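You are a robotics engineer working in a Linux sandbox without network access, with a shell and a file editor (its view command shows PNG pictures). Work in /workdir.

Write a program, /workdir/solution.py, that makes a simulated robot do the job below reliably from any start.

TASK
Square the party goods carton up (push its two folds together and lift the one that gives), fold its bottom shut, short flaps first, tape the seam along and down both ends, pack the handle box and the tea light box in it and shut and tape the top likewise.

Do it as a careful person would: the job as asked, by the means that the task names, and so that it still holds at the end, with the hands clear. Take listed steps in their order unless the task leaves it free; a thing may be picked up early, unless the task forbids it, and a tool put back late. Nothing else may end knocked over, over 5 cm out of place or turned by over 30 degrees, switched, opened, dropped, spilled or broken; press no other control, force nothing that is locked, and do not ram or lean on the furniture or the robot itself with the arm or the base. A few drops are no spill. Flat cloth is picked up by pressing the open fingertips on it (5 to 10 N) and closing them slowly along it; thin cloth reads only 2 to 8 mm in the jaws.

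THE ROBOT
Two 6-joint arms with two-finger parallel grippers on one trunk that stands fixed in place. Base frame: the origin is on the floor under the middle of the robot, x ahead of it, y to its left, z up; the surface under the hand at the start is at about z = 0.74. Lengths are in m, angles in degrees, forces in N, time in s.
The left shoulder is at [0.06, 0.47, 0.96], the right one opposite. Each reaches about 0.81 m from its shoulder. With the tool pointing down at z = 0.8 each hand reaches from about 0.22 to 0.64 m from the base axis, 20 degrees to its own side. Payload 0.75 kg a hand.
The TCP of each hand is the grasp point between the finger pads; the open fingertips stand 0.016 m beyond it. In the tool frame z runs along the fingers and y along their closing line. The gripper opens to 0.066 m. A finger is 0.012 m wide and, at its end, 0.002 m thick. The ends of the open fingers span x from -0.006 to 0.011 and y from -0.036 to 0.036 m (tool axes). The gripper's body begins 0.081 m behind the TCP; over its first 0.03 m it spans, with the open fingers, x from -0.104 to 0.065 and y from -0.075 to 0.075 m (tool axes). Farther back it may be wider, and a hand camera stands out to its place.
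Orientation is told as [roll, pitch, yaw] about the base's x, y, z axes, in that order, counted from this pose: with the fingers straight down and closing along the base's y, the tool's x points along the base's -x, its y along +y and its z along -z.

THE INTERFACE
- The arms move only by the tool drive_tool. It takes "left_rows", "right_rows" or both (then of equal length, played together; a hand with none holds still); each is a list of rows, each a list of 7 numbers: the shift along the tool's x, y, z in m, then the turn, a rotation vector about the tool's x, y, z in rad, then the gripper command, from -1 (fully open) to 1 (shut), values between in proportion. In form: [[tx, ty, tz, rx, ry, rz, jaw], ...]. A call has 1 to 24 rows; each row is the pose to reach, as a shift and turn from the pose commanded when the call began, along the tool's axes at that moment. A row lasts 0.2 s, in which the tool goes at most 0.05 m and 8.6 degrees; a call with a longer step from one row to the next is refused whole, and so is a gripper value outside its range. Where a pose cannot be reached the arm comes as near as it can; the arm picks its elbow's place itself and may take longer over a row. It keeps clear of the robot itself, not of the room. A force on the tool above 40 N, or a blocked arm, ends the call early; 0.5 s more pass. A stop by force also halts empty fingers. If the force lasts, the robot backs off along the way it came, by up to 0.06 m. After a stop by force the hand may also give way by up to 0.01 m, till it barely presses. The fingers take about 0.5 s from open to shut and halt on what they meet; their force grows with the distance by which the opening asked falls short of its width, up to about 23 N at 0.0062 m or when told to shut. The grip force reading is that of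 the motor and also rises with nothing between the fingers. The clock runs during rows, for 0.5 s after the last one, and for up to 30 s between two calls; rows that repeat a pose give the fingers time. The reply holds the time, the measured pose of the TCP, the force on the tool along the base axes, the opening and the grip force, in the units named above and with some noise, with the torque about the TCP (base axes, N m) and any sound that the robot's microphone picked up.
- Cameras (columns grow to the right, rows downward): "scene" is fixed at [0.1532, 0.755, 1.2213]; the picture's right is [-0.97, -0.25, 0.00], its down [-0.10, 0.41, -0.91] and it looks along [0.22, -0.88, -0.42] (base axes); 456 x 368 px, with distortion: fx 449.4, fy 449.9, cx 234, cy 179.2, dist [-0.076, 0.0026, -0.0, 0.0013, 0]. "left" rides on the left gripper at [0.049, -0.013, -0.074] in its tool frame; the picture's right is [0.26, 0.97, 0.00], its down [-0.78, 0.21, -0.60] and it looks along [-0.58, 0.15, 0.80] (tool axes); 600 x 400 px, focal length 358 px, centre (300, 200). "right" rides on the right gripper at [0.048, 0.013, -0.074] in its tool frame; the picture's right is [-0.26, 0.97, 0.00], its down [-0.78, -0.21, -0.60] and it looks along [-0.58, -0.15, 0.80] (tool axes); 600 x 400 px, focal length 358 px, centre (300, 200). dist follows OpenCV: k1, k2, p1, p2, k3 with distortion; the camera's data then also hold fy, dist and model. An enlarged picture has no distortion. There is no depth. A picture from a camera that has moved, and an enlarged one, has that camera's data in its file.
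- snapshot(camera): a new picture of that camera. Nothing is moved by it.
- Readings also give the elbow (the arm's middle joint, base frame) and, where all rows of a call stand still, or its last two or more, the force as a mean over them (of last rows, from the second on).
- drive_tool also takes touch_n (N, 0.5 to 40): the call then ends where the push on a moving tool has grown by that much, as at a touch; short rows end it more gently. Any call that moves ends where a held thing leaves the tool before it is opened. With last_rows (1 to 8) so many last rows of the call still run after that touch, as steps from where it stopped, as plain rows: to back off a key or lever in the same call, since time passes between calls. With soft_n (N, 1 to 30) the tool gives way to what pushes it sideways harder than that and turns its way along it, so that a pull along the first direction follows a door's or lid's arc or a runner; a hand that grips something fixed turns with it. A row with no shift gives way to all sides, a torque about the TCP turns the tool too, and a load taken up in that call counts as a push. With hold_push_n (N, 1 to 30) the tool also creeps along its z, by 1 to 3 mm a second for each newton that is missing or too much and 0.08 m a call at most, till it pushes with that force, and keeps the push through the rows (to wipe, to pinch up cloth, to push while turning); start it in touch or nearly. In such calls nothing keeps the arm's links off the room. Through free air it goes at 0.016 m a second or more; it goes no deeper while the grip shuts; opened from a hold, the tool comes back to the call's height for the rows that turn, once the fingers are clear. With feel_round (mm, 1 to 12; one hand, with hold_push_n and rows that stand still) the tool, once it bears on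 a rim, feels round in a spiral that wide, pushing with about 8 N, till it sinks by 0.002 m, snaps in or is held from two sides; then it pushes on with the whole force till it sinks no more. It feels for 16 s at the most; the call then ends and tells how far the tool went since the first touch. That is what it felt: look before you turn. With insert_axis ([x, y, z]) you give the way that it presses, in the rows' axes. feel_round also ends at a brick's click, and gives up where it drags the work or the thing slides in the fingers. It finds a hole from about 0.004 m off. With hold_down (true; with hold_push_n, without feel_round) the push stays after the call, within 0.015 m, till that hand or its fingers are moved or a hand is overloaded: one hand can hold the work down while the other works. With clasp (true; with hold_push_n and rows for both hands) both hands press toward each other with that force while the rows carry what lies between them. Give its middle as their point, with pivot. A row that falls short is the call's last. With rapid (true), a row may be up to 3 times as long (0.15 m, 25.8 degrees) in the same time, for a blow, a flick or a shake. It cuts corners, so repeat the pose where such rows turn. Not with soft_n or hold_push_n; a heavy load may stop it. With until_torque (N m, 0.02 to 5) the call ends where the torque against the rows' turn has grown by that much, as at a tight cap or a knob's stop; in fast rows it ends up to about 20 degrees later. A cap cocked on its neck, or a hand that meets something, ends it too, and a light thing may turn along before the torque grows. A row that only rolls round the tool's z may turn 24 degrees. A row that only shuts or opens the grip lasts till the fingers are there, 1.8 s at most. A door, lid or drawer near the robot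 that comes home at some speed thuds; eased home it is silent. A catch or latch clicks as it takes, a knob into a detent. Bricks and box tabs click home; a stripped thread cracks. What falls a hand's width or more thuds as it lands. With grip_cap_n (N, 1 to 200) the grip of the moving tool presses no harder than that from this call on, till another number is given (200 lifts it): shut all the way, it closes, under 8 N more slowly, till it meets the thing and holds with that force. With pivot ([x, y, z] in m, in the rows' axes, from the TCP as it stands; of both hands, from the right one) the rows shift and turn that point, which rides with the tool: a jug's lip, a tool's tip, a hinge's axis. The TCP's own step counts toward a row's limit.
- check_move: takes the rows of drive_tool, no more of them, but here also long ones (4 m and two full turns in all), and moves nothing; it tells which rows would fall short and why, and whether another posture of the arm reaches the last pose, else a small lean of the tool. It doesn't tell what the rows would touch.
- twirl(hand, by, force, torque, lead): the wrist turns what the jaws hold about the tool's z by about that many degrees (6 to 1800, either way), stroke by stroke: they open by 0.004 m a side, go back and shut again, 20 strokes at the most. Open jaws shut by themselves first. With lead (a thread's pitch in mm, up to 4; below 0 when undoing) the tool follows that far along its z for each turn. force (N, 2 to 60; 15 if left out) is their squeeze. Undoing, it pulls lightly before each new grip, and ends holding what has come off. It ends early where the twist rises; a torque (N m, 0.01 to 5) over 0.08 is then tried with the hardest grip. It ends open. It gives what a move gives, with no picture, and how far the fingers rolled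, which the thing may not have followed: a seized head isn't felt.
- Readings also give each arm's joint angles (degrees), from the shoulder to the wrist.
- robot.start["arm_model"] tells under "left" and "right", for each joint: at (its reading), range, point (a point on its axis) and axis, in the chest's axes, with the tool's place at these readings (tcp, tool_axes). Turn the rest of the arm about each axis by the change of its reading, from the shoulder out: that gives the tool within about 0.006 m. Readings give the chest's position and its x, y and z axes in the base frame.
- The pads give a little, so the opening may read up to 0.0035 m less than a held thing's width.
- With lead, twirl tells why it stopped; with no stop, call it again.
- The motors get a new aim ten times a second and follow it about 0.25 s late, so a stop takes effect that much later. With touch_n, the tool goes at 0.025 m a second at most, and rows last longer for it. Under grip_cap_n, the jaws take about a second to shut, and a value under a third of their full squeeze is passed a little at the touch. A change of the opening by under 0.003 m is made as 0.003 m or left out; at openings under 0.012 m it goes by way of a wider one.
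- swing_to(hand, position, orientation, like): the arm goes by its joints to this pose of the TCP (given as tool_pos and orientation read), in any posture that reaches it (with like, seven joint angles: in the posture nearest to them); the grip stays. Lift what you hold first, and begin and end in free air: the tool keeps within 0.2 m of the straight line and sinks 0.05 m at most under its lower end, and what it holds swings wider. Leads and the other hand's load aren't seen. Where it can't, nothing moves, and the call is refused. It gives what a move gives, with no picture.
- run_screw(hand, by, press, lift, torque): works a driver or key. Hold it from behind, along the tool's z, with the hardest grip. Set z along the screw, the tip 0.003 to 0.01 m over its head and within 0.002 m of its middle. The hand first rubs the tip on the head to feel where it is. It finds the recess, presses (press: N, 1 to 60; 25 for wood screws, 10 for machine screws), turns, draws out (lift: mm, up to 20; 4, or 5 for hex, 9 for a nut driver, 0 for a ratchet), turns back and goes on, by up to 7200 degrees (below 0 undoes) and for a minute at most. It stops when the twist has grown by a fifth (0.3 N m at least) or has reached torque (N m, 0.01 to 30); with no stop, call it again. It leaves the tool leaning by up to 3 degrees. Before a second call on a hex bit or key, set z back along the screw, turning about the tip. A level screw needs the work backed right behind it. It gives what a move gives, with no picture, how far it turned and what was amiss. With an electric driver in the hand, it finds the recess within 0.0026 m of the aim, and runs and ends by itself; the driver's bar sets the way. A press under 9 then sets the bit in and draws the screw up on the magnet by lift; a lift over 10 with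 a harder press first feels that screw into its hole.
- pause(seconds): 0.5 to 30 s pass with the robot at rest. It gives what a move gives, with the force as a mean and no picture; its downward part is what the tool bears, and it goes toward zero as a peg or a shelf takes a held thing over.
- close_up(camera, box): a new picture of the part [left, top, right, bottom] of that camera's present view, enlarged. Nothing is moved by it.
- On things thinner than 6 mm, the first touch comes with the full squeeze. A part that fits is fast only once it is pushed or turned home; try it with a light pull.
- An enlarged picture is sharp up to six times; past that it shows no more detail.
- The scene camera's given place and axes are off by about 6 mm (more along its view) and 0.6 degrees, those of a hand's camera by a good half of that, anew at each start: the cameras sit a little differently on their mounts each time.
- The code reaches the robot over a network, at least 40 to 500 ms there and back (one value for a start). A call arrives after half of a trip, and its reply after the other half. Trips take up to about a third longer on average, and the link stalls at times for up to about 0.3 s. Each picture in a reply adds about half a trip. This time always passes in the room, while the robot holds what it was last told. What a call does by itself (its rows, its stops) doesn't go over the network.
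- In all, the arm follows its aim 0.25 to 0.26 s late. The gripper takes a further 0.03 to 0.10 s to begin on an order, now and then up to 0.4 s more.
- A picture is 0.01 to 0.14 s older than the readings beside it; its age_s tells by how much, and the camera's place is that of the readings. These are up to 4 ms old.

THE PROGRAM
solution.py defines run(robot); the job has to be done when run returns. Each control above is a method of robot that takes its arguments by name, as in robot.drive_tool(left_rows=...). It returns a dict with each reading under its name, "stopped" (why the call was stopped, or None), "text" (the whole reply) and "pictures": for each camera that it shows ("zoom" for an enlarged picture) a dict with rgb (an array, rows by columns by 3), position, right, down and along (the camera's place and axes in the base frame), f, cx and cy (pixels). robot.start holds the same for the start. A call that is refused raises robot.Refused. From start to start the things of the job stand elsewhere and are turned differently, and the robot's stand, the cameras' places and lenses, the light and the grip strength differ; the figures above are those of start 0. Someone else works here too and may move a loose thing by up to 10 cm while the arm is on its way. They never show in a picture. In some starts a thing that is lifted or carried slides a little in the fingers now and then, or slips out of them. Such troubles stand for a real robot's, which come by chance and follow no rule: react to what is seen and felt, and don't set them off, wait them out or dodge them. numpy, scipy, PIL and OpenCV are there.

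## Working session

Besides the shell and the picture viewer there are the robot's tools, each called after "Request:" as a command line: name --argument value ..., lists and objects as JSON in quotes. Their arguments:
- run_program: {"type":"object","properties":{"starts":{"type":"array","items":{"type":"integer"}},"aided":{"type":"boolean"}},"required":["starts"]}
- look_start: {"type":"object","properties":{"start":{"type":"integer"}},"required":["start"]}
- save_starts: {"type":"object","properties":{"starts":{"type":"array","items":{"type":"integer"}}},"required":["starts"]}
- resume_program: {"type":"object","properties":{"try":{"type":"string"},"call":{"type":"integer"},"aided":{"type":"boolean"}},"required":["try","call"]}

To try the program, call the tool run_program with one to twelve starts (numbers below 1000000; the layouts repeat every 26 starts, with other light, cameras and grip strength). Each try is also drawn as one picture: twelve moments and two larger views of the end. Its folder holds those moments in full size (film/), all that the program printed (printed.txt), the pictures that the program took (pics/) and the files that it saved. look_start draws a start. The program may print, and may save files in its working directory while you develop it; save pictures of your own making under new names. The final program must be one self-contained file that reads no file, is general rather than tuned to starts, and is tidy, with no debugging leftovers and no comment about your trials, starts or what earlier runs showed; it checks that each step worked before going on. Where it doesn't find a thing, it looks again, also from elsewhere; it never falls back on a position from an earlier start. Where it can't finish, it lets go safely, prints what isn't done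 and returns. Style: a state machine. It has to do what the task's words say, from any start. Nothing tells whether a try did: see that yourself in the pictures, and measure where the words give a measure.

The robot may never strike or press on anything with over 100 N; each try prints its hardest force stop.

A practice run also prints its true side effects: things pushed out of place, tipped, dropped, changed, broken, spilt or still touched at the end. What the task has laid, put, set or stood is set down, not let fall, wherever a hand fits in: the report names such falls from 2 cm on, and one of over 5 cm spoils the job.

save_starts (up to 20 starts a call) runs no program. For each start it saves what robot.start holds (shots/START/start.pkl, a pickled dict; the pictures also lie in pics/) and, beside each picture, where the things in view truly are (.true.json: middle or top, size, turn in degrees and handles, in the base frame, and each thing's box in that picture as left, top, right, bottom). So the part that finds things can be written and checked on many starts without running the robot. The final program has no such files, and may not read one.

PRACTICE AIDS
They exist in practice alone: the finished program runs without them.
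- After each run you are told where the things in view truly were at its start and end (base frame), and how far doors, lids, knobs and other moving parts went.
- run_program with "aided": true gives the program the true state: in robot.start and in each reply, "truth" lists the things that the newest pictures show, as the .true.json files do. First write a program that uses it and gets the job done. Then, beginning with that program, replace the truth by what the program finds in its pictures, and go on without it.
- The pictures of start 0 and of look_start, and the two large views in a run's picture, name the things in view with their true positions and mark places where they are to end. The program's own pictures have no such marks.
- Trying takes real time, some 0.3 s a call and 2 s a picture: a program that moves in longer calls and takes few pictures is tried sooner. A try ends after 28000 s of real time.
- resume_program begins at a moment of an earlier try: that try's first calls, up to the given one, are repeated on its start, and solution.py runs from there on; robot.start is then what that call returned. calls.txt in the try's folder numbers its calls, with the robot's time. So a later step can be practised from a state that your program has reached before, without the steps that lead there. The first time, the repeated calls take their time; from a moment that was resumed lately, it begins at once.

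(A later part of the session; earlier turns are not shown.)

```bash
cd /workdir; cat src/e_gun.py; cat src/f_job.py
```

```text
# ---------------------------------------------------------------------------- handling the tape gun

GUN_GRIP = vec(-0.118, -0.0265, 0.029)
GUN_NOSE = 0.235
ROLLER_RADIUS = 0.012
ROLLER_IN_HAND = vec(0.10, 0.036, 0.21)


class GunWork:
    """The moves that the right hand makes with the tape gun."""

    def __init__(self, arms, eyes):
        self.arms, self.eyes = arms, eyes
        self.roller, self.trim, self.depth = ROLLER_IN_HAND, 0 * UP, 0.0

    @staticmethod
    def on_arc(gun, angle, rise=0.0, jaw=SHUT):
        """The hand at the handle while the gun is tipped up by angle about its nose."""
        along = GUN_NOSE * (1 - cosd(angle)) - GUN_GRIP[2] * sind(angle)
        z = GUN_NOSE * sind(angle) + GUN_GRIP[2] * cosd(angle)
        return Pose(gun.point(GUN_GRIP[0] + along, GUN_GRIP[1], TABLE + z + rise),
                    leaning(gun.yaw + 180, angle / 3, 180), jaw)

    def take(self, gun):
        """Grips the handle lightly, lets the gun swing down as it is lifted, then grips it hard."""
        arms = self.arms
        arms.swing(right=self.on_arc(gun, 0, 0.16, OPEN))
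        for _ in range(3):
            arms.move(right=self.on_arc(gun, 0, 0.09, OPEN))
            trim = arms.settle(right=self.on_arc(gun, 0, 0.09, OPEN))["right"]
            before, gun = gun, self.eyes.gun_below(gun)
            if before.distance(gun) < 0.015:
                break
        arms.move(right=[shifted(self.on_arc(gun, 0, rise, OPEN), trim) for rise in (0.05, -0.005)], step=0.015)
        arms.grip("right", SHUT, hold=6, grip_cap_n=13)
        self.check_grip()
        arms.move(right=[shifted(self.on_arc(gun, angle, 0.006), trim) for angle in range(5, 61, 5)],
                  step=0.015, hold=0)
        arms.grip("right", SHUT, grip_cap_n=200)
        arms.move(right=shifted(self.on_arc(gun, 60, 0.07), vec(-0.03, 0, 0)), step=0.02, turn=4)
        self.check_grip()
        return gun

    def check_grip(self):
        if not 0.018 < self.arms.width("right") < 0.03:
            raise Dropped("the tape gun is not in the hand")

    def put_back(self, gun):
        """Stands the gun on its nose and lowers the handle to the table."""
        arms = self.arms
        arms.move(right=shifted(self.on_arc(gun, 88, 0.05), vec(-0.03, 0, 0)), step=0.025, turn=5)
        arms.move(right=[self.on_arc(gun, 88, 0.015)] + [self.on_arc(gun, angle, 0.008) for angle in (80, 70, 60, 50)],
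                  step=0.012, hold=0)
        arms.move(right=[self.on_arc(gun, angle, 0.004) for angle in range(45, 0, -5)] + [self.on_arc(gun, 0, -0.004)],
                  step=0.015, hold=2, grip_cap_n=13)
        arms.grip("right", OPEN, grip_cap_n=200)
        arms.move(right=self.on_arc(gun, 0, 0.14, OPEN), step=0.025)

    def rolling(self, carton, along, z, lean):
        """The hand's pose that has the gun hanging in the seam's plane with its roller at (along, z)."""
        skew = math.degrees(math.atan2(self.roller[0], self.roller[2]))
        for more in range(16):
            axes = leaning(carton.yaw, lean + more, -90) @ rot_y(-skew)
            pose = Pose(carton.point(along, 0, z) - axes @ self.roller + self.trim, axes, SHUT)
            if stretch("right", pose) < 0.594:
                break
        return pose

    def line_up(self, carton, top):
        """Brings the roller over the far end of the seam and measures where it is in the hand."""
        arms = self.arms
        self.roller, self.trim = ROLLER_IN_HAND, 0 * UP
        arms.move(right=CARRY, step=0.025, turn=5)
        arms.swing(right=SKEWED, step=0.025, turn=6)
        arms.grip("right", SHUT)
        arms.move(right=self.rolling(carton, -0.15, top + 0.06, 36), step=0.025, turn=5)
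        for _ in range(4):
            hover = self.rolling(carton, -0.165, top + 0.025, 30)
            arms.move(right=hover, step=0.015, hold=2)
            self.check_grip()
            hand = arms.pose("right")
            seen = self.eyes.roller(carton, top, hand.p + hand.R @ self.roller)
            before, self.roller, self.trim = self.roller, (seen - hand.p) @ hand.R, (hover.p - hand.p) / 2
            print("roller", self.roller.round(3), self.trim.round(3))
            if np.linalg.norm(self.roller - before) < 0.012:
                return
        raise Trouble("the tape gun does not keep its place in the hand")

    def go(self, carton, along, z, lean):
        """Takes the roller to a place and returns the torque that pries the gun up, about the wrist."""
        self.arms.move(right=self.rolling(carton, along, z, lean), step=0.01)
        self.eyes.report(self, carton, (along, z, lean))
        return self.arms.torque("right") @ heading(carton.yaw + 90)

    def press_along(self, carton, stages, inward, load_of, depth=0.0):
        """Rolls through the stages, going deeper along inward till the torque shows a firm press.

        The wrist has play, so the roller only presses once the hand aims well into the carton.
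        """
        for along, z, lean in stages:
            for _ in range(5):
                load = load_of(self.go(carton, along + depth * inward[0], z + depth * inward[1], lean))
                depth = min(depth + np.clip(0.012 * (0.9 - load), -0.008, 0.008), 0.035)
                if load > 0.45:
                    break
        return depth

    @staticmethod
    def on_top(top, along, lean):
        return along, top + ROLLER_RADIUS - 0.02 - 0.0008 * (lean - 28), lean

    def tape_far_end(self, carton, top):
        """Rolls up the far wall, over its edge and along the first part of the seam."""
        wall = -HALF_LENGTH - ROLLER_RADIUS
        self.go(carton, wall - 0.03, top - 0.02, 20)
        self.go(carton, wall - 0.02, top - 0.052, 12)
        climb = [(wall + 0.036, top + z, lean) for z, lean in ((-0.052, 12), (-0.028, 14), (-0.005, 18))]
        depth = self.press_along(carton, climb, (1, 0), float)
        self.go(carton, wall + 0.034 + depth, top + 0.016, 22)
        self.go(carton, wall + 0.052 + depth, top + 0.008, 25)
        self.depth = self.press_along(carton, [self.on_top(top, -0.06, 27), self.on_top(top, -0.035, 28)],
                                      (0, -1), float)

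    def tape_middle(self, carton, top):
        stages = [self.on_top(top, along, 28 + 38 * (along + 0.035) / 0.175) for along in np.linspace(-0.01, 0.14, 7)]
        self.depth = self.press_along(carton, stages, (0, -1), float, self.depth)

    def tape_near_end(self, carton, top):
        """Rolls on till the gun drops off the near edge, then down the near wall, and breaks the tape."""
        wall = HALF_LENGTH + ROLLER_RADIUS
        for along in np.arange(0.148, 0.21, 0.008):
            if self.go(carton, *self.on_top(top - self.depth, along, 66)) < -0.1:
                break
        else:
            raise Trouble("the roller does not come to the carton's near edge")
        hanging = self.go(carton, along - 0.005, top - 0.003, 66)
        descent = [(along - 0.05, top + z, 66) for z in (-0.003, -0.025, -0.048)]
        self.press_along(carton, descent, (-1, 0), lambda torque: 1.2 * (hanging - torque))
        self.go(carton, along, top - 0.045, 66)
        self.go(carton, wall + 0.055, top + 0.07, 55)
        self.arms.move(right=self.rolling(carton, 0.05, top + 0.1, 45), step=0.025, turn=5)

    def carry_back(self):
        self.arms.move(right=SKEWED, step=0.025, turn=5)
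        self.arms.swing(right=CARRY, step=0.025, turn=6)


CARRY = Pose(vec(0.31, -0.50, 1.14), leaning(180, 10, 180), SHUT)
SKEWED = Pose(vec(0.33, -0.36, 1.21), leaning(167, 20, -90) @ rot_y(-26), SHUT)


# ---------------------------------------------------------------------------- the job

WORK = {"bottom": Place(0.395, -0.045, 90), "top": Place(0.365, -0.045, 90)}
TAPING = {"bottom": Place(0.375, -0.125, 167), "top": Place(0.395, -0.10, 167)}
RIM = {"bottom": RIM_INVERTED, "top": RIM_UPRIGHT}
OPENINGS = (0.020, 0.0165, 0.0235)


class Job:
    """The state machine. Each state returns the name of the next one, or None at the end."""

    def __init__(self, robot):
        self.arms = Arms(robot)
        self.eyes = Eyes(self.arms)
        self.work = CartonWork(self.arms)
        self.box_work = BoxWork(self.arms, self.eyes)
        self.gun_work = GunWork(self.arms, self.eyes)
        self.end = "bottom"
        self.carton = self.gun = self.gun_home = self.blank_goal = None
        self.boxes = {}
        self.to_pack = list(BOX_SIZES)
        self.lifts = 0

    def watch(self):
        self.arms.swing(**WATCH)

    def see_standing(self):
        self.watch()
        self.carton = self.eyes.standing(self.carton, self.end)
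        return self.carton

    def survey(self):
        self.arms.swing(left=WATCH["left"], right=Pose(vec(0.33, -0.55, 1.10), leaning(180, 0), OPEN))
        self.gun = self.gun_home = self.eyes.gun()
        self.blank_goal = Place(0.39, max(-0.09, self.gun.y + 0.053 + 0.45), 90)
        return "make_room"

    def make_room(self):
        """Moves each box that lies in the way, or where it cannot be taken for packing, to the left."""
        self.arms.swing(left=Pose(vec(0.33, 0.15, 1.13), leaning(150, 5), OPEN), right=WATCH["right"])
        self.boxes = self.eyes.boxes(self.to_pack)
        outlines = {name: place.corners(*BOX_SIZES[name][:2]) for name, place in self.boxes.items()}
        row = self.blank_goal.y + 0.305
        for name in sorted(self.boxes, key=lambda name: self.boxes[name].x):
            if outlines[name][:, 1].min() < row - 0.045 or not self.packing_grasp(name, self.boxes[name]):
                self.park(name, row, [outline for other, outline in outlines.items() if other != name])
                return "make_room"
        return "place_blank"

    @staticmethod
    def packing_grasp(name, place):
        return next((grasp for grasp in PACKING_GRASPS if can_grasp(name, place, grasp)), None)

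    def park(self, name, row, others):
        place = self.boxes[name]
        slots = [Place(x, row + shift, 0) for shift in (0, 0.04, 0.08) for x in (0.365, 0.55, 0.34, 0.58, 0.61, 0.46)]
        slots = [slot for slot in slots if self.packing_grasp(name, slot)
                 and all(gap_between(slot.corners(*BOX_SIZES[name][:2]), other) > 0.03 for other in others)]
        for grasp in (grasp for grasp in ANY_GRASP if can_grasp(name, place, grasp)):
            for slot, turn in itertools.product(slots, (0, 180)):
                slot, level = slot._replace(yaw=turn), grasp._replace(roll=0)
                if can_grasp(name, slot, level):
                    print("park", name, place, grasp, slot)
                    self.box_work.put(name, slot, level, self.box_work.pick(name, place, grasp))
                    return
        raise Trouble(f"the {name} cannot be moved out of the way")

    def place_blank(self):
        """Slides the flat carton to where both hands reach its folds."""
        self.watch()
        self.carton, goal = self.eyes.blank(self.carton), self.blank_goal
        if self.carton.distance(goal) < 0.02 and abs(self.carton.yaw - goal.yaw) < 7:
            return "square_up"
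        if self.work.drag(self.carton, goal, {"left": 0.07, "right": -0.2}):
            return "place_blank"
        nearer = Place(min(self.carton.x, goal.x), goal.y, self.carton.yaw)
        if self.work.drag(self.carton, nearer, {"right": BLANK_MIDDLE}):
            return "place_blank"
        raise Trouble("the flat carton is out of reach")

    def square_up(self):
        self.lifts += 1
        self.work.raise_fold(self.carton, OPENINGS[(self.lifts - 1) % len(OPENINGS)])
        return "stand_up"

    def stand_up(self):
        self.watch()
        self.carton = self.eyes.lying(self.carton)
        self.work.roll(self.carton, WORK["bottom"], STAND_UP)
        self.carton = WORK["bottom"]
        return "fold_short_flaps"

    def fold_short_flaps(self):
        self.work.crease_short_flaps(self.see_standing(), RIM[self.end])
        return "turn_for_taping"

    def steer_to(self, goal):
        """Takes the carton to goal; tells whether it was there already."""
        carton = self.see_standing()
        if carton.distance(goal) < 0.015 and abs(carton.yaw - goal.yaw) < 6:
            return True
        self.work.steer(carton, goal, RIM[self.end])
        self.carton = goal
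        return False

    def turn_for_taping(self):
        return "fold_long_flaps" if self.steer_to(TAPING[self.end]) else "turn_for_taping"

    def fold_long_flaps(self):
        self.work.shut_long_flaps(self.carton, RIM[self.end])
        return "take_gun"

    def take_gun(self):
        self.gun = self.gun_work.take(self.gun)
        return "tape"

    def tape(self):
        gun, carton, top = self.gun_work, self.carton, RIM[self.end] + BOARD
        gun.line_up(carton, top)
        gun.tape_far_end(carton, top)
        self.work.lift_left()
        self.work.steady(carton, top)
        gun.tape_middle(carton, top)
        gun.tape_near_end(carton, top)
        self.work.lift_left()
        return "return_gun"

    def return_gun(self):
        self.gun_work.carry_back()
        self.gun_work.put_back(self.gun_home)
        self.gun = self.gun_home
        return "turn_over" if self.end == "bottom" else "finish"

    def turn_over(self):
        self.work.roll(self.see_standing(), TAPING["bottom"], TURN_OVER)
        self.carton, self.end = TAPING["bottom"], "top"
        return "turn_back"

    def turn_back(self):
        return "pack" if self.steer_to(WORK["top"]) else "turn_back"

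    def pack(self):
        name = self.to_pack[0]
        carton = self.see_standing()
        place = self.boxes[name]
        height = self.box_work.pick(name, place, self.packing_grasp(name, place))
        self.box_work.pack(name, carton, 20 if len(self.to_pack) == 2 else -15, height)
        self.to_pack.remove(name)
        return "pack" if self.to_pack else "fold_short_flaps"

    def finish(self):
        self.see_standing()
        return None
```

```bash
cd /workdir; cat src/c_hands.py; cat src/d_boxes.py
```

```text
# ---------------------------------------------------------------------------- handling the carton

WATCH = {"left": Pose(vec(0.34, 0.22, 1.20), leaning(100, 15), OPEN),
         "right": Pose(vec(0.34, -0.37, 1.20), leaning(255, 15), OPEN)}
BLANK_MIDDLE = sum(FOLDS.values()) / 2
ROLLING_AXIS = TABLE + 0.2

# A way to roll: the left hand's wall, the heights of the walls' middle before and after, the clasp's
# offset from it (ahead, up), the angle, and the hands' twist and droop at the outset.
Way = namedtuple("Way", "wall heights offset angle twist droop")
STAND_UP = Way(0, (TABLE + HALF_WIDTH, RIM_INVERTED - WALL / 2), (-0.018, 0.015), 90, 45, 0)
TURN_OVER = Way(-90, (RIM_INVERTED - WALL / 2, RIM_UPRIGHT - WALL / 2), (0, -0.024), -180, 195, 4)


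def flap_point(carton, outward, hinge, rim, angle, radius, sideways=0.0):
    """A point just off a flap's outer face; outward is its wall's bearing in the carton's frame."""
    wall = Place(carton.x, carton.y, carton.yaw + outward)
    return wall.point(hinge - radius * sind(angle) + 0.003 * cosd(angle), sideways,
                      rim + radius * cosd(angle) + 0.003 * sind(angle))


class CartonWork:
    """The moves that the two hands make on the carton."""

    def __init__(self, arms):
        self.arms = arms

    def drag(self, start, goal, grips):
        """Slides the flat blank under the fingertips; grips says how far along it each hand presses."""
        steps = math.ceil(max(start.distance(goal) / 0.02, abs(goal.yaw - start.yaw) / 4, 1))
        places = [start.toward(goal, share) for share in np.linspace(0, 1, steps + 1)]
        paths = {hand: self.pressing_path(hand, places, along) for hand, along in grips.items()}
        if not all(paths.values()):
            return False
        self.arms.swing(**{hand: shifted(path[0], 0.12 * UP) for hand, path in paths.items()})
        self.arms.move(**{hand: shifted(path[0], 0.015 * UP) for hand, path in paths.items()})
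        pressed = {hand: [pushing(hand, pose, -10 * UP) for pose in path] for hand, path in paths.items()}
        self.arms.move(**{hand: path[0] for hand, path in pressed.items()}, step=0.012)
        self.arms.move(**pressed, step=0.025, hold=2)
        self.arms.move(**{hand: shifted(path[-1], 0.02 * UP) for hand, path in paths.items()}, step=0.015)
        self.arms.move(**{hand: shifted(path[-1], 0.12 * UP) for hand, path in paths.items()})
        return True

    @staticmethod
    def pressing_path(hand, places, along):
        """The most upright hand that reaches a spot of the blank at all of its places, if any does."""
        across = float(np.clip(min(place.x for place in places) - 0.35, -0.05, 0.04))
        points = [place.point(along, across, TABLE + 0.011) for place in places]
        lean = azimuth_of(SHOULDER[hand] - np.mean(points, axis=0))
        for tilt in (5, 15, 23, 30):
            path = [tip_at(point, leaning(lean, tilt), SHUT) for point in points]
            if within_reach(hand, shifted(path[0], 0.12 * UP), *path, shifted(path[-1], 0.12 * UP)):
                return path
        return None

    def raise_fold(self, blank, opening):
        """Pushes the two folds together and lifts the right one, till the carton lies open on its side.

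        That fold gives only when its upper layer is pushed. So the right hand, leaning outward,
        stands on its outer finger, and the opening sets the height of the inner one.
        """
        arms = self.arms
        along = heading(blank.yaw)
        jaws = {"left": SHUT, "right": jaw_for(opening)}
        axes = {hand: leaning(blank.yaw + 90 - 90 * SIDE[hand], 29, -90 * SIDE[hand]) for hand in HANDS}
        inner = {"left": TIP, "right": TIP + vec(0, opening / 2, 0)}
        standing = {"left": TABLE, "right": TABLE + opening * sind(29)}

        def finger(hand, point, force=0 * UP):
            return pushing(hand, Pose(point - axes[hand] @ inner[hand], axes[hand], jaws[hand]), force)

        def at_fold(hand, outside, rise, inward=0.0, down=0.0):
            point = blank.point(FOLDS[hand] + SIDE[hand] * outside, 0, standing[hand] + rise)
            return finger(hand, point, -inward * SIDE[hand] * along - down * UP)

        arms.swing(**{hand: at_fold(hand, 0.022, 0.13) for hand in HANDS})
        arms.both(lambda hand: at_fold(hand, 0.022, 0.02))
        arms.both(lambda hand: at_fold(hand, 0.022, 0, down=8), step=0.006)
        arms.both(lambda hand: at_fold(hand, -0.006, 0, down=8), step=0.005)
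        arms.both(lambda hand: at_fold(hand, -0.006, 0, inward=20, down=8), step=0.005)
        self.check_clasp((FOLDS["left"] - FOLDS["right"]) / 2)
        arms.move(right=at_fold("right", -0.006, 0.025, inward=20), step=0.005, hold=2)

        anchor = blank.point(blank.local(arms.tip("left"))[0], 0, TABLE)

        def lifting(angle, force):
            point = anchor - (0.24 + 0.17 * cosd(angle)) * along + (0.006 + 0.17 * sind(angle)) * UP
            return finger("right", point, force * unit(anchor - point))

        arms.move(left=finger("left", anchor, -11 * along - 6 * UP), step=0.01,
                  right=[lifting(20, 17), lifting(30, 13), lifting(40, 9), lifting(50, 7)])
        axes["left"] = leaning(blank.yaw, 45, -90)
        arms.move(left=finger("left", anchor, -5 * along - 3 * UP), step=0.01)
        arms.move(right=[lifting(angle, 5) for angle in range(55, 116, 5)], step=0.015)
        arms.move(right=[lifting(angle, 0) for angle in range(110, 80, -5)], step=0.015)
        arms.both(lambda hand: [shifted(arms.command[hand], SIDE[hand] * out * along + rise * UP)
                                for out, rise in ((0.01, 0.03), (0.08, 0.07))], step=0.015)
        arms.move(left=shifted(arms.command["left"], 0.13 * UP))

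    def roll(self, start, goal, way):
        """Clasps two opposite walls and turns the carton about the line between the hands.

        The hands stay nearly square to the walls, since a fingertip that leans slides off.
        """
        arms = self.arms
        half = HALF_WIDTH if way.wall % 180 else HALF_LENGTH
        start_z, goal_z = way.heights

        def palm(hand, place, z, angle, outside):
            frame = rot_z(place.yaw + way.wall - 90)
            offset = vec(way.offset[0], SIDE[hand] * (half + outside), way.offset[1])
            axes = rot_x(SIDE[hand] * way.droop) @ rot_y(way.twist + angle) @ leaning(SIDE[hand] * 90, 90)
            return tip_at(place.point(z=z) + frame @ rot_y(angle) @ offset, frame @ axes, OPEN)

        def clasp(hand, place, z, angle):
            return pushing(hand, palm(hand, place, z, angle, 0), -SIDE[hand] * 22 * heading(place.yaw + way.wall))

        def height(angle):
            return (rot_y(angle) @ vec(way.offset[0], 0, way.offset[1]))[2]

        def tips():
            return np.mean([arms.tip(hand)[2] for hand in HANDS])

        arms.swing(**{hand: palm(hand, start, start_z + 0.2, 0, 0.08) for hand in HANDS})
        arms.both(lambda hand: palm(hand, start, start_z + 0.004, 0, 0.05))
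        arms.both(lambda hand: palm(hand, start, start_z + 0.004, 0, 0.01), step=0.012)
        arms.both(lambda hand: clasp(hand, start, start_z + 0.004, 0), step=0.01, hold=2)
        self.check_clasp(half)
        sag = tips() - start_z - height(0)
        arms.both(lambda hand: [clasp(hand, start.toward(goal, share), ROLLING_AXIS - height(way.angle * share),
                                      way.angle * share) for share in np.linspace(0, 1, abs(way.angle) // 10 + 1)]
                  + [clasp(hand, goal, goal_z + 0.02, way.angle)], step=0.02, turn=5.1)
        self.check_clasp(half)
        drop = tips() - (goal_z + height(way.angle) + sag) + 0.004
        arms.both(lambda hand: shifted(arms.command[hand], -drop * UP), step=0.008)
        arms.both(lambda hand: palm(hand, goal, goal_z + 0.005, way.angle, 0.03), step=0.01)
        arms.both(lambda hand: palm(hand, goal, goal_z + 0.2, way.angle, 0.09))

    def check_clasp(self, half):
        span = np.linalg.norm(self.arms.tip("left") - self.arms.tip("right"))
        print("span", round(span - 2 * half, 4))
        if abs(span - 2 * half) > 0.025:
            raise Trouble("the carton is not between the hands")

    def steer(self, start, goal, rim):
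        """Slides and turns the carton, holding it by the long flap that stands nearer to the right hand."""
        arms = self.arms

        def hand(place, rise, jaw):
            point = place.point(0, HALF_WIDTH - BOARD / 2, rim + FLAP - 0.03 + rise)
            return tip_at(point, leaning(place.yaw + 180, 12), jaw)

        arms.swing(right=hand(start, 0.07, OPEN))
        trim = arms.settle(right=hand(start, 0.07, OPEN))["right"]
        arms.move(right=shifted(hand(start, 0, OPEN), trim), step=0.015)
        arms.grip("right", SHUT, hold=4, grip_cap_n=200)
        print("flap", arms.width("right"))
        if not 0.0005 < arms.width("right") < 0.008:
            raise Trouble("the flap is not between the fingers")
        steps = math.ceil(max(abs(goal.yaw - start.yaw) / 5, 1))
        arms.move(right=[shifted(hand(start.toward(goal, share), 0.004, SHUT), trim)
                         for share in np.linspace(0, 1, steps + 1)], step=0.015)
        arms.settle(axes=(1, 1, 0), tolerance=0.003, right=hand(goal, 0, SHUT))
        arms.grip("right", OPEN)
        arms.move(right=shifted(arms.command["right"], 0.08 * UP), step=0.025)

    def crease_short_flaps(self, carton, rim):
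        """Folds both short flaps well past level and holds them there, so that they stay in when let go."""
        arms = self.arms

        def finger(hand, angle, radius, tilt, rise=0.0):
            outward = 90 - 90 * SIDE[hand]
            point = flap_point(carton, outward, 0.12, rim, angle, radius) + rise * UP
            return tip_at(point, leaning(carton.yaw + outward, tilt, 180), SHUT)

        arms.swing(**{hand: finger(hand, -45, 0.075, 35, 0.09) for hand in HANDS})
        arms.both(lambda hand: finger(hand, -45, 0.06, 35))
        arms.settle(**{hand: finger(hand, -45, 0.06, 35) for hand in HANDS})
        inward = [(angle, 0.055, 35) for angle in range(-30, 61, 15)]
        inward += [(75, 0.05, 28), (90, 0.046, 20), (105, 0.043, 12)]
        inward += [(angle, 0.04, 5) for angle in (120, 135, 150, 162)]
        arms.both(lambda hand: [finger(hand, *stage) for stage in inward], step=0.015, hold=2)
        arms.call("pause", seconds=30)
        arms.both(lambda hand: [finger(hand, angle, 0.04, 5) for angle in (145, 125, 105, 85)]
                  + [finger(hand, 85, 0.04, 5, 0.04), finger(hand, 85, 0.03, 15, 0.12)], step=0.02)

    def shut_long_flaps(self, carton, rim):
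        """Folds both long flaps down and leaves the left hand astride the seam, holding them."""
        arms = self.arms

        def fingers(hand, angle, radius=0.058, rise=0.0):
            outward = -90 * SIDE[hand]
            point = flap_point(carton, outward, 0.085, rim + BOARD, angle, radius, -0.03 * SIDE[hand]) + rise * UP
            return tip_at(point, leaning(carton.yaw + outward, 45), OPEN)

        arms.swing(**{hand: fingers(hand, -45, 0.08, 0.08) for hand in HANDS})
        arms.both(lambda hand: fingers(hand, -45, 0.065))
        arms.both(lambda hand: [fingers(hand, angle) for angle in range(-30, 91, 15)]
                  + [pushing(hand, fingers(hand, 90), -6 * UP)], step=0.015, hold=2)
        arms.move(left=[fingers("left", angle) for angle in (75, 55, 35, 20)] + [fingers("left", 20, rise=0.04)],
                  step=0.02)

        def astride(across, height):
            return tip_at(carton.point(0.078, across, rim + BOARD + height), leaning(carton.yaw - 22, 30), OPEN)

        arms.move(left=[astride(-0.05, 0.10), astride(-0.04, 0.06)])
        trim = arms.settle(axes=(1, 1, 0), left=astride(-0.04, 0.06))["left"]
        arms.move(left=[shifted(astride(*stage), trim) for stage in ((-0.02, 0.04), (-0.008, 0.025), (0, 0.008))],
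                  step=0.012)
        arms.move(left=pushing("left", shifted(astride(0, 0), trim), -17 * UP), step=0.01)
        arms.move(right=[fingers("right", 90, rise=0.02), fingers("right", 30, 0.08, 0.02),
                         fingers("right", -45, 0.09, 0.06)], step=0.02)

    def lift_left(self):
        """Takes the left hand off the carton's top and to the side."""
        lifted = shifted(self.arms.pose("left", OPEN), 0.025 * UP)
        self.arms.move(left=[lifted, shifted(lifted, vec(0.02, 0.2, 0.04))], step=0.025)

    def steady(self, carton, top):
        """Presses on the left flap from the side, clear of the seam, so that the carton does not slide."""
        arms = self.arms

        def fingers(across, height):
            return tip_at(carton.point(0, across, top + height), leaning(carton.yaw - 90, 30, 180), OPEN)

        arms.swing(left=fingers(-0.2, 0.06))
        arms.move(left=fingers(-0.062, 0.015), step=0.025)
        trim = arms.settle(axes=(1, 1, 0), left=fingers(-0.062, 0.015))["left"]
        arms.move(left=pushing("left", shifted(fingers(-0.06, 0), trim), -16 * UP), step=0.01)


# ---------------------------------------------------------------------------- handling the boxes

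Grasp = namedtuple("Grasp", "flip pitch roll offset")
PACKING_PITCH = 18
ANY_GRASP = sorted((Grasp(*choice) for choice in itertools.product(
    (0, 180), (0, 10, 20, 30, 40, -10, -20, -30, -40), (0, 10, -10, 20, -20), (0, 0.02, -0.02, 0.04, -0.04))),
    key=lambda grasp: abs(grasp.pitch - 10) + 3 * abs(grasp.roll) + 700 * abs(grasp.offset))
PACKING_GRASPS = [Grasp(flip, PACKING_PITCH, 0, 0) for flip in (0, 180)]


def grasp_pose(name, place, grasp, rise=0.0, jaw=OPEN):
    axes = rot_z(place.yaw + grasp.flip) @ rot_x(grasp.roll) @ rot_y(-grasp.pitch) @ TOOL_DOWN
    point = place.point(grasp.offset, 0, TABLE + BOX_SIZES[name][2] - 0.01)
    return Pose(point + rise * rot_z(place.yaw + grasp.flip) @ rot_x(grasp.roll) @ UP, axes, jaw)


def clear_of_robot(pose):
    """Whether the gripper's body stays off the plate that the robot stands on."""
    body = pose.p + np.array(list(itertools.product((-0.104, 0.065), (-0.075, 0.075), (-0.081, -0.111)))) @ pose.R.T
    return not np.any((body[:, 0] < 0.18) & (body[:, 2] < 0.84))


def can_grasp(name, place, grasp):
    poses = [grasp_pose(name, place, grasp, rise) for rise in (0.1, 0)]
    return within_reach("left", *poses) and clear_of_robot(poses[-1])


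def gap_between(outline, other):
    """The clear distance between two rectangles, below zero where they overlap."""
    gaps = []
    for one, two in ((outline, other), (other, outline)):
        for corner, neighbour in zip(one, np.roll(one, 1, axis=0)):
            gaps.append(((two - corner) @ unit(corner - neighbour)).min())
    return max(gaps)


class BoxWork:
    """The moves that the left hand makes with the boxes."""

    def __init__(self, arms, eyes):
        self.arms, self.eyes = arms, eyes

    def pick(self, name, place, grasp):
        """Takes a box, looking again on the way down; returns the height that the hand read at the grip."""
        arms = self.arms
        arms.swing(left=grasp_pose(name, place, grasp, 0.12))
        for rise in (0.12, 0.04):
            for _ in range(3):
                arms.move(left=grasp_pose(name, place, grasp, rise))
                trim = arms.settle(left=grasp_pose(name, place, grasp, rise))["left"]
                before, place = place, self.eyes.box_below(name, place)
                if not can_grasp(name, place, grasp):
                    raise Trouble(f"the {name} has moved out of reach")
                if before.distance(place) < 0.015:
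                    break
        for rise in (0.03, 0):
            arms.move(left=shifted(grasp_pose(name, place, grasp, rise), trim), step=0.012)
            if rise:
                trim = arms.settle(left=grasp_pose(name, place, grasp, rise))["left"]
        if arms.pose("left").p[2] > grasp_pose(name, place, grasp).p[2] + 0.012:
            raise Trouble(f"a finger has landed on the {name}")
        arms.grip("left", SHUT, hold=5, grip_cap_n=14)
        height = arms.pose("left").p[2]
        arms.move(left=shifted(grasp_pose(name, place, grasp, 0.1, SHUT), trim), step=0.02)
        self.check_grip(name)
        return height

    def check_grip(self, name):
        if abs(self.arms.width("left") - BOX_SIZES[name][1] + 0.002) > 0.006:
            raise Dropped(f"the {name} is not in the hand")

    def put(self, name, place, grasp, height):
        """Sets the held box down on the table."""
        arms = self.arms
        arms.swing(left=grasp_pose(name, place, grasp, 0.1, SHUT), step=0.025, turn=6)
        arms.move(left=grasp_pose(name, place, grasp, 0.025, SHUT), step=0.02)
        self.check_grip(name)
        arms.move(left=shifted(arms.command["left"], (height - 0.005 - arms.pose("left").p[2]) * UP), step=0.008)
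        arms.grip("left", OPEN)
        arms.move(left=grasp_pose(name, place, grasp, 0.12), step=0.025)

    def pack(self, name, carton, lean, height):
        """Lowers the held box into the carton, leaning the hand so that the box goes to one side."""
        arms = self.arms
        floor = height + 2 * BOARD + BOX_SIZES[name][1] / 2 * abs(sind(lean))

        def at(z, lean, jaw=SHUT):
            axes = rot_z(carton.yaw + 180) @ rot_x(lean) @ rot_y(-PACKING_PITCH) @ TOOL_DOWN
            point = carton.point(0.018) + 0.09 * axes[:, 2]
            return Pose(vec(point[0], point[1], z), axes, jaw)

        over = at(RIM_UPRIGHT + FLAP + 0.06, 12)
        arms.swing(left=shifted(over, 0.29 * heading(carton.yaw)), step=0.025, turn=6)
        arms.move(left=over, step=0.025)
        trim = arms.settle(left=over)["left"]
        self.check_grip(name)
        arms.move(left=[shifted(at(floor + 0.16, 12), trim), shifted(at(floor + 0.11, lean), trim)], step=0.02)
        trim = arms.settle(left=at(floor + 0.11, lean))["left"]
        arms.move(left=shifted(at(floor + 0.03, lean), trim), step=0.015)
        arms.move(left=shifted(arms.command["left"], (floor - 0.008 - arms.pose("left").p[2]) * UP), step=0.008)
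        print("pack", name, arms.pose("left").p[2] - floor, carton.local(arms.pose("left").p))
        arms.grip("left", OPEN)
        arms.move(left=shifted(at(floor + 0.11, lean, OPEN), trim), step=0.015, hold=0)
        arms.move(left=[at(floor + 0.16, 12, OPEN), over._replace(jaw=OPEN)], step=0.025)
```

```bash
cd /workdir; cat src/z_dev.py; cat build.py; cat mont.py; grep -n "^DEV" solution.py
```

```text
# ---------------------------------------------------------------------------- DEV ONLY
import pickle, os, traceback
np.set_printoptions(precision=4, suppress=True, linewidth=170)
LOOKS = []


class TrueEyes:
    def __init__(self, arms):
        self.arms = arms
        self.truth = {}

    def look(self, kind, cameras, **info):
        pictures, fresh = {}, {}
        for camera in cameras:
            reply = self.arms.call("snapshot", camera=camera)
            pictures[camera] = reply["pictures"][camera]
            for thing in reply.get("truth") or []:
                fresh[thing["name"].replace("party goods ", "")] = thing
        self.truth.update(fresh)
        LOOKS.append(dict(kind=kind, call=self.arms.count, pictures=pictures, truth=dict(self.truth), fresh=list(fresh),
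                          hands={h: tuple(self.arms.pose(h, self.arms.width(h))) for h in HANDS},
                          info={k: tuple(v) if isinstance(v, Place) else v for k, v in info.items()}))
        if os.environ.get("DRY") is None:
            pickle.dump(LOOKS[-1], open("look_%03d_%s.pkl" % (self.arms.count, kind), "wb"))
        return self.truth

    def flaps(self):
        t = self.truth
        c = t.get("carton", {})
        print("    C", c.get("centre"), c.get("yaw"), c.get("tilt"), " ".join("".join(w[0] for w in k.split()[1:]) + "=%.0f" % v["now"] for k, v in sorted(t.items()) if "now" in v and "carton" in k))

    def gun_place(self):
        g = self.truth["blue tape gun"]
        return Place(*Place(*g["handles"][0][:2], g["yaw"]).point(0.13, 0.0265)[:2], g["yaw"])

    def gun(self):
        self.look("gun", ("right", "scene"))
        return self.gun_place()

    def gun_below(self, prior):
        self.look("gun_below", ("right",), prior=prior)
        return self.gun_place()

    def boxes(self, names):
        t = self.look("boxes", ("left", "right", "scene"))
        return {n: Place(*t[n]["centre"][:2], t[n]["yaw"]) for n in names}

    def box_below(self, name, prior):
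        t = self.look("box_below", ("left",), name=name, prior=prior)[name]
        return Place(*t["centre"][:2], prior.yaw + wrap(t["yaw"] - prior.yaw, 180))

    def blank(self, prior):
        t = self.look("blank", ("left", "right", "scene"))["carton"]
        self.flaps()
        return Place(*t["centre"][:2], t["yaw"] + 180)

    def middle(self, near):
        t = self.truth
        c = (vec(*t["carton"]["centre"]) + vec(*t["carton back wall"]["centre"])) / 2
        return Place(c[0], c[1], near + wrap(t["carton"]["yaw"] - near, 180))

    def lying(self, prior):
        t = self.look("lying", ("left", "right", "scene"), prior=prior)
        self.flaps()
        if t["carton left wall"]["now"] < 40:
            raise Trouble("not open")
        return self.middle(90)

    def tipped(self, prior):
        self.look("tipped", ("left", "right", "scene"), prior=prior)
        self.flaps()
        return self.middle(90)

    def standing(self, prior, end):
        self.look("standing", ("left", "right", "scene"), prior=prior, end=end)
        self.flaps()
        return self.middle(prior.yaw)

    def true_roller(self):
        g = self.truth["blue tape gun"]
        hand = self.arms.pose("right")
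        h = vec(*g["handles"][0])
        d = unit(vec(*g["centre"]) - h)
        y = -unit(hand.R[:, 1] - d * (hand.R[:, 1] @ d))
        a = math.degrees(math.atan2(0.017, 0.0935))
        return h + 0.235 * (d * cosd(a) - y * sind(a)) - 0.0335 * (y * cosd(a) + d * sind(a))

    def roller(self, carton, top, guess):
        self.look("roller", ("left", "right", "scene"), carton=carton, top=top, guess=guess)
        self.flaps()
        return self.true_roller()

    def report(self, gun, carton, stage):
        arms = self.arms
        heard, torque = arms.listen(), arms.torque("right") @ rot_z(carton.yaw)
        for thing in arms.call("snapshot", camera="right").get("truth") or []:
            self.truth[thing["name"].replace("party goods ", "")] = thing
        hand = arms.pose("right")
        mm = lambda p: np.round(carton.local(p) * 1e3).astype(int)
        print("[%d]" % arms.count, (round(stage[0] * 1e3), round(stage[1] * 1e3), round(stage[2])), "true", mm(self.true_roller()), "read", mm(hand.p + hand.R @ gun.roller),
              "T%.2f" % torque[1], "w%.1f" % (arms.width("right") * 1e3), heard.replace("heard:", ""), "C", mm(self.middle(carton.yaw).point())[:2])


_call = Arms.call
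Arms.count = 0
def _counted(self, tool, **arguments):
    self.count += 1
    return _call(self, tool, **arguments)
Arms.call = _counted
def spy(arms, camera=None):
    if not (camera or DEV.get("spy")): return ""
    t = {x["name"].replace("party goods ", ""): x for x in arms.call("snapshot", camera=camera or DEV["spy"]).get("truth") or []}
    if "carton" not in t or "carton back wall" not in t: return ""
    c = (vec(*t["carton"]["centre"]) + vec(*t["carton back wall"]["centre"])) / 2
    return "C %s %s %s lw %s" % (np.round(c * 1e3).astype(int), t["carton"]["yaw"], t["carton"].get("tilt"), t.get("carton left wall", {}).get("now"))
_drive = Arms.drive
def _traced(self, rows, options):
    try:
        _drive(self, rows, options)
    finally:
        if os.environ.get("DRY") is None:
            where = [f for f in traceback.extract_stack() if f.filename.endswith("solution.py") and f.name not in ("run", "drive", "move", "_traced", "both", "swing", "settle", "grip")][-1]
            f = lambda v, k=1: "(" + " ".join("%.0f" % (x * k) for x in v) + ")"
            with open("trace.txt", "a") as out:
                print("[%d] %s:%d" % (self.count, where.name, where.lineno), *["%s %s d%s F%s w%.0f" % (h[0], f(self.tip(h), 1e3), f(self.tip(h) - rows[h][-1].p - rows[h][-1].R @ TIP, 1e3), f(self.readings[h + "_wrist_force"]), self.width(h) * 1e3) for h in rows], self.readings["stopped"] or "", spy(self), file=out)
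Arms.drive = _traced
if "Eyes" not in globals() or DEV.get("truth"):
    Eyes = TrueEyes


def plain(v):
    if isinstance(v, (Place, Pose, Grasp)): return ("@", type(v).__name__, tuple(v))
    if isinstance(v, dict): return {k: plain(x) for k, x in v.items()}
    return v


def unplain(v):
    if isinstance(v, tuple) and v and isinstance(v[0], str) and v[0] == "@": return globals()[v[1]](*v[2])
    if isinstance(v, dict): return {k: unplain(x) for k, x in v.items()}
    return v


def data(o):
    return {k: plain(v) for k, v in vars(o).items() if k not in ("robot", "readings", "arms", "eyes", "work", "box_work", "gun_work")}


def run(robot):
    job = Job(robot)
    parts = dict(job=job, arms=job.arms, eyes=job.eyes, gun=job.gun_work)
    state = "survey"
    if DEV.get("resume"):
        import glob
        saved = pickle.load(open(glob.glob("/workdir/runs/%s_*/at_%03d_*.pkl" % DEV["resume"])[0], "rb"))
        state = saved["state"]
        for k, o in parts.items(): vars(o).update(unplain(saved[k]))
        job.arms.call("pause", seconds=0.5)
    if DEV.get("exp"):
        return experiment(job)
    count, seen = 0, []
    while state and count < DEV.get("states", 60):
        count += 1
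        seen.append(state)
        if seen[-6:] == [state] * 6: break
        print("== [%d] %s t=%.0f" % (job.arms.count, state, job.arms.readings["time_s"]))
        if os.environ.get("DRY") is None:
            pickle.dump(dict(state=state, **{k: data(o) for k, o in parts.items()}), open("at_%03d_%s.pkl" % (job.arms.count, state), "wb"))
        if state == DEV.get("until") and count > 1: break
        try:
            state = getattr(job, state)()
        except Trouble as trouble:
            print("TROUBLE", trouble, [(f.name, f.lineno) for f in traceback.extract_tb(trouble.__traceback__)][1:-1])
            for h in HANDS: print(h, job.arms.pose(h).p, job.arms.readings[h + "_joint angles"], job.arms.readings[h + "_wrist_force"])
            break
"""python3 build.py [final] [k=v ...]"""
import sys,glob
args=sys.argv[1:]
parts=sorted(glob.glob('/workdir/src/[a-y]_*.py'))
s=''.join(open(p).read() for p in parts)
if 'final' not in args:
    dev={a.split('=')[0]:eval(a.split('=',1)[1]) for a in args}
    s+='\n\nDEV = %r\n'%dev+open('/workdir/src/z_dev.py').read()
    if dev.get('exp'): s+=open('/workdir/src/zz_exp.py').read()
open('/workdir/solution.py','w').write(s)
import sys
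from PIL import Image, ImageDraw
# mont.py out cols scale files...
out,cols,sc=sys.argv[1],int(sys.argv[2]),float(sys.argv[3]); fs=sys.argv[4:]
ims=[Image.open(f).convert('RGB') for f in fs]
ims=[i.resize((int(i.width*sc),int(i.height*sc)),Image.LANCZOS) for i in ims]
w=max(i.width for i in ims);h=max(i.height for i in ims)
W=Image.new('RGB',(w*cols,h*((len(ims)+cols-1)//cols)))
for k,(i,f) in enumerate(zip(ims,fs)):
    ImageDraw.Draw(i).text((3,3),f.split('/')[-1][:-4],fill=(255,255,0)); W.paste(i,((k%cols)*w,(k//cols)*h))
W.save('/workdir/view/'+out+'.png')
951:DEV = {'resume': ('058', 46)}
```

Request:
resume_program --try "058_start7" --call 46 --aided true

```text
start 7: the program ran to its end; ended at 479 s after 211 calls; force stops 0; side effects: none; picture: runs/065_start7/film.png
truly, at the start (base frame, m): party goods carton middle [0.387, -0.025, 0.742], turned -90.0 degrees; handle box middle [0.359, 0.245, 0.759], turned -70.0 degrees; party goods carton inside top [0.332, -0.025, 0.828], turned -90.0 degrees; tea light box middle [0.573, 0.256, 0.758], turned 177.0 degrees; party goods carton left bottom flap middle [0.287, 0.011, 0.749], turned to 0.0 degrees (shut 90.0, open 0.0); party goods carton front bottom flap middle [0.283, -0.025, 0.742], turned to 0.0 degrees (shut 90.0, open 0.0); party goods carton back bottom flap middle [0.282, -0.194, 0.752], turned to 0.0 degrees (shut 90.0, open 0.0); party goods carton left wall middle [0.387, 0.01, 0.749], turned to 2.0 degrees (shut 90.0, open 0.0); party goods carton back wall middle [0.386, -0.195, 0.752], turned to 178.0 degrees (shut 90.0, open 0.0); party goods carton left top flap middle [0.487, 0.009, 0.749], turned to 0.0 degrees (shut 90.0, open 0.0); party goods carton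 front top flap middle [0.491, -0.026, 0.742], turned to 0.0 degrees (shut 90.0, open 0.0); party goods carton back top flap middle [0.49, -0.196, 0.752], turned to 0.0 degrees (shut 90.0, open 0.0)
truly, at the end (base frame, m): party goods carton middle [0.278, -0.041, 0.802], turned 92.0 degrees; handle box middle [0.373, 0.275, 0.759], turned 1.0 degrees; party goods carton inside top [0.365, -0.039, 0.748], turned 92.0 degrees; tea light box middle [0.573, 0.256, 0.758], turned 177.0 degrees; party goods carton front top flap middle [0.279, -0.041, 0.906], turned to 1.4 degrees (shut 90.0, open 0.0); party goods carton left top flap middle [0.368, -0.157, 0.902], turned to 0.0 degrees (shut 90.0, open 0.0); party goods carton right top flap middle [0.361, 0.086, 0.902], turned to -0.0 degrees (shut 90.0, open 0.0); party goods carton back top flap middle [0.451, -0.03, 0.906], turned to 0.0 degrees (shut 90.0, open 0.0); party goods carton left wall middle [0.368, -0.157, 0.802], turned to 87.7 degrees (shut 90.0, open 0.0); party goods carton right wall middle [0.361, 0.086, 0.802], turned to 87.7 degrees (shut 90.0, open 0.0); party goods carton back wall middle [0.451, -0.03, 0.802], turned to 92.3 degrees (shut 90.0, open 0.0); party goods carton front bottom flap middle [0.321, -0.04, 0.742], turned to 90.1 degrees (shut 90.0, open 0.0); party goods carton left bottom flap middle [0.365, -0.114, 0.745], turned to 89.8 degrees (shut 90.0, open 0.0); party goods carton right bottom flap middle [0.364, 0.043, 0.747], turned to 91.6 degrees (shut 90.0, open 0.0); party goods carton back bottom flap middle [0.408, -0.031, 0.742], turned to 90.0 degrees (shut 90.0, open 0.0)
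truly, parts that move: party goods carton left bottom flap turns from 90 (shut) to 0 (open) degrees: 0 at the start, 0 to 152.5 on the way, 89.8 at the end; party goods carton front bottom flap turns from 90 (shut) to 0 (open) degrees: 0 at the start, -1.4 to 90.4 on the way, 90.1 at the end; party goods carton back bottom flap turns from 90 (shut) to 0 (open) degrees: 0 at the start, -1.4 to 90.4 on the way, 90 at the end; party goods carton left wall turns from 90 (shut) to 0 (open) degrees: 2 at the start, 2 to 93.3 on the way, 87.7 at the end; party goods carton back wall turns from 90 (shut) to 0 (open) degrees: 178 at the start, 86.8 to 178 on the way, 92.3 at the end; party goods carton left top flap turns from 90 (shut) to 0 (open) degrees: 0 at the start, 0 to 0 on the way, 0 at the end; party goods carton front top flap turns from 90 (shut) to 0 (open) degrees: 0 at the start, -1 to 14.3 on the way, 1.4 at the end; party goods carton back top flap turns from 90 (shut) to 0 (open) degrees: 0 at the start, -2.9 to 4.5 on the way, 0 at the end
 true [-92   0 961] read [-69  -3 953] T0.41 w22.9  C [ 0 -2]
[136] (-60, 936, 27) true [-92  -4 961] read [-68  -6 953] T0.50 w23.1  C [ 0 -2]
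[138] (-35, 931, 28) true [-79   3 960] read [-53  -2 951] T0.99 w23.1  C [ 0 -2]
[145] (-10, 928, 33) true [-58   6 961] read [-29  -2 948] T1.17 w23.1  rip C [-1  0]
[147] (15, 926, 39) true [-30   7 961] read [ -1  -3 945] T0.97 w23.1  rip C [-1  0]
[149] (40, 923, 44) true [ -4   9 960] read [ 26  -4 942] T0.94 w23.1  rip C [-1  0]
[151] (65, 919, 50) true [ 23   8 960] read [ 52  -4 938] T0.98 w23.1  rip C [-1  0]
[153] (90, 916, 55) true [ 46  10 961] read [ 75  -1 934] T1.23 w23.1  rip C [-1  0]
[155] (115, 915, 61) true [ 75   9 959] read [102  -1 932] T0.92 w23.1  rip C [-1  0]
[157] (140, 911, 66) true [103  10 960] read [127   1 929] T1.14 w23.1  rip C [-1  0]
[159] (148, 914, 66) true [111  11 961] read [136   0 929] T0.89 w23.1  rip C [-1  0]
[161] (156, 914, 66) true [120   8 959] read [145  -1 929] T1.06 w23.1  C [-1  0]
[163] (164, 914, 66) true [161  14 901] read [164   2 912] T-0.41 w23.1  C [-1  0]
[165] (159, 946, 66) true [159  15 924] read [162   2 935] T-0.66 w23.1  C [-1  0]
[167] (114, 946, 66) true [129  13 922] read [132   0 933] T-1.09 w23.1  rip C [-1  1]
[169] (109, 924, 66) true [130  10 905] read [132  -3 915] T-1.21 w23.1  rip C [-1  1]
[171] (107, 901, 66) true [128   8 885] read [132  -5 893] T-1.39 w23.1  C [-1  1]
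[173] (164, 904, 66) true [159  14 891] read [163   0 901] T-0.50 w23.1  C [-1  1]
[175] (190, 1019, 55) true [197  13 997] read [ 195    0 1011] T-0.39 w23.1  snap C [-1  1]
== [177] return_gun t=316
== [185] turn_over t=346
    C [0.357, -0.219, 0.886] -7.0 90 bbf=90 btf=1 bw=92 fbf=90 ftf=1 lbf=93 ltf=0 lw=88 rbf=94 rtf=-0 rw=88
span -0.0081
span -0.0065
== [200] turn_back t=386
    C [0.36, -0.213, 0.802] 168.0 90 bbf=90 btf=0 bw=92 fbf=90 ftf=0 lbf=93 ltf=0 lw=88 rbf=94 rtf=-0 rw=88
flap 0.0026
== [211] turn_back t=407
    C [0.278, -0.057, 0.802] 93.0 90 bbf=90 btf=0 bw=92 fbf=90 ftf=2 lbf=93 ltf=0 lw=88 rbf=94 rtf=-0 rw=88
flap 0.0026
== [222] turn_back t=424
    C [0.275, -0.048, 0.802] 92.0 90 bbf=90 btf=0 bw=92 fbf=90 ftf=0 lbf=93 ltf=0 lw=88 rbf=94 rtf=-0 rw=88
flap 0.0026
== [233] turn_back t=442
    C [0.278, -0.043, 0.802] 92.0 90 bbf=90 btf=0 bw=92 fbf=90 ftf=1 lbf=93 ltf=0 lw=88 rbf=94 rtf=-0 rw=88
flap 0.0033
== [245] turn_back t=460
    C [0.281, -0.042, 0.802] 91.0 90 bbf=90 btf=0 bw=92 fbf=90 ftf=1 lbf=93 ltf=0 lw=88 rbf=94 rtf=-0 rw=88
flap 0.0033
```

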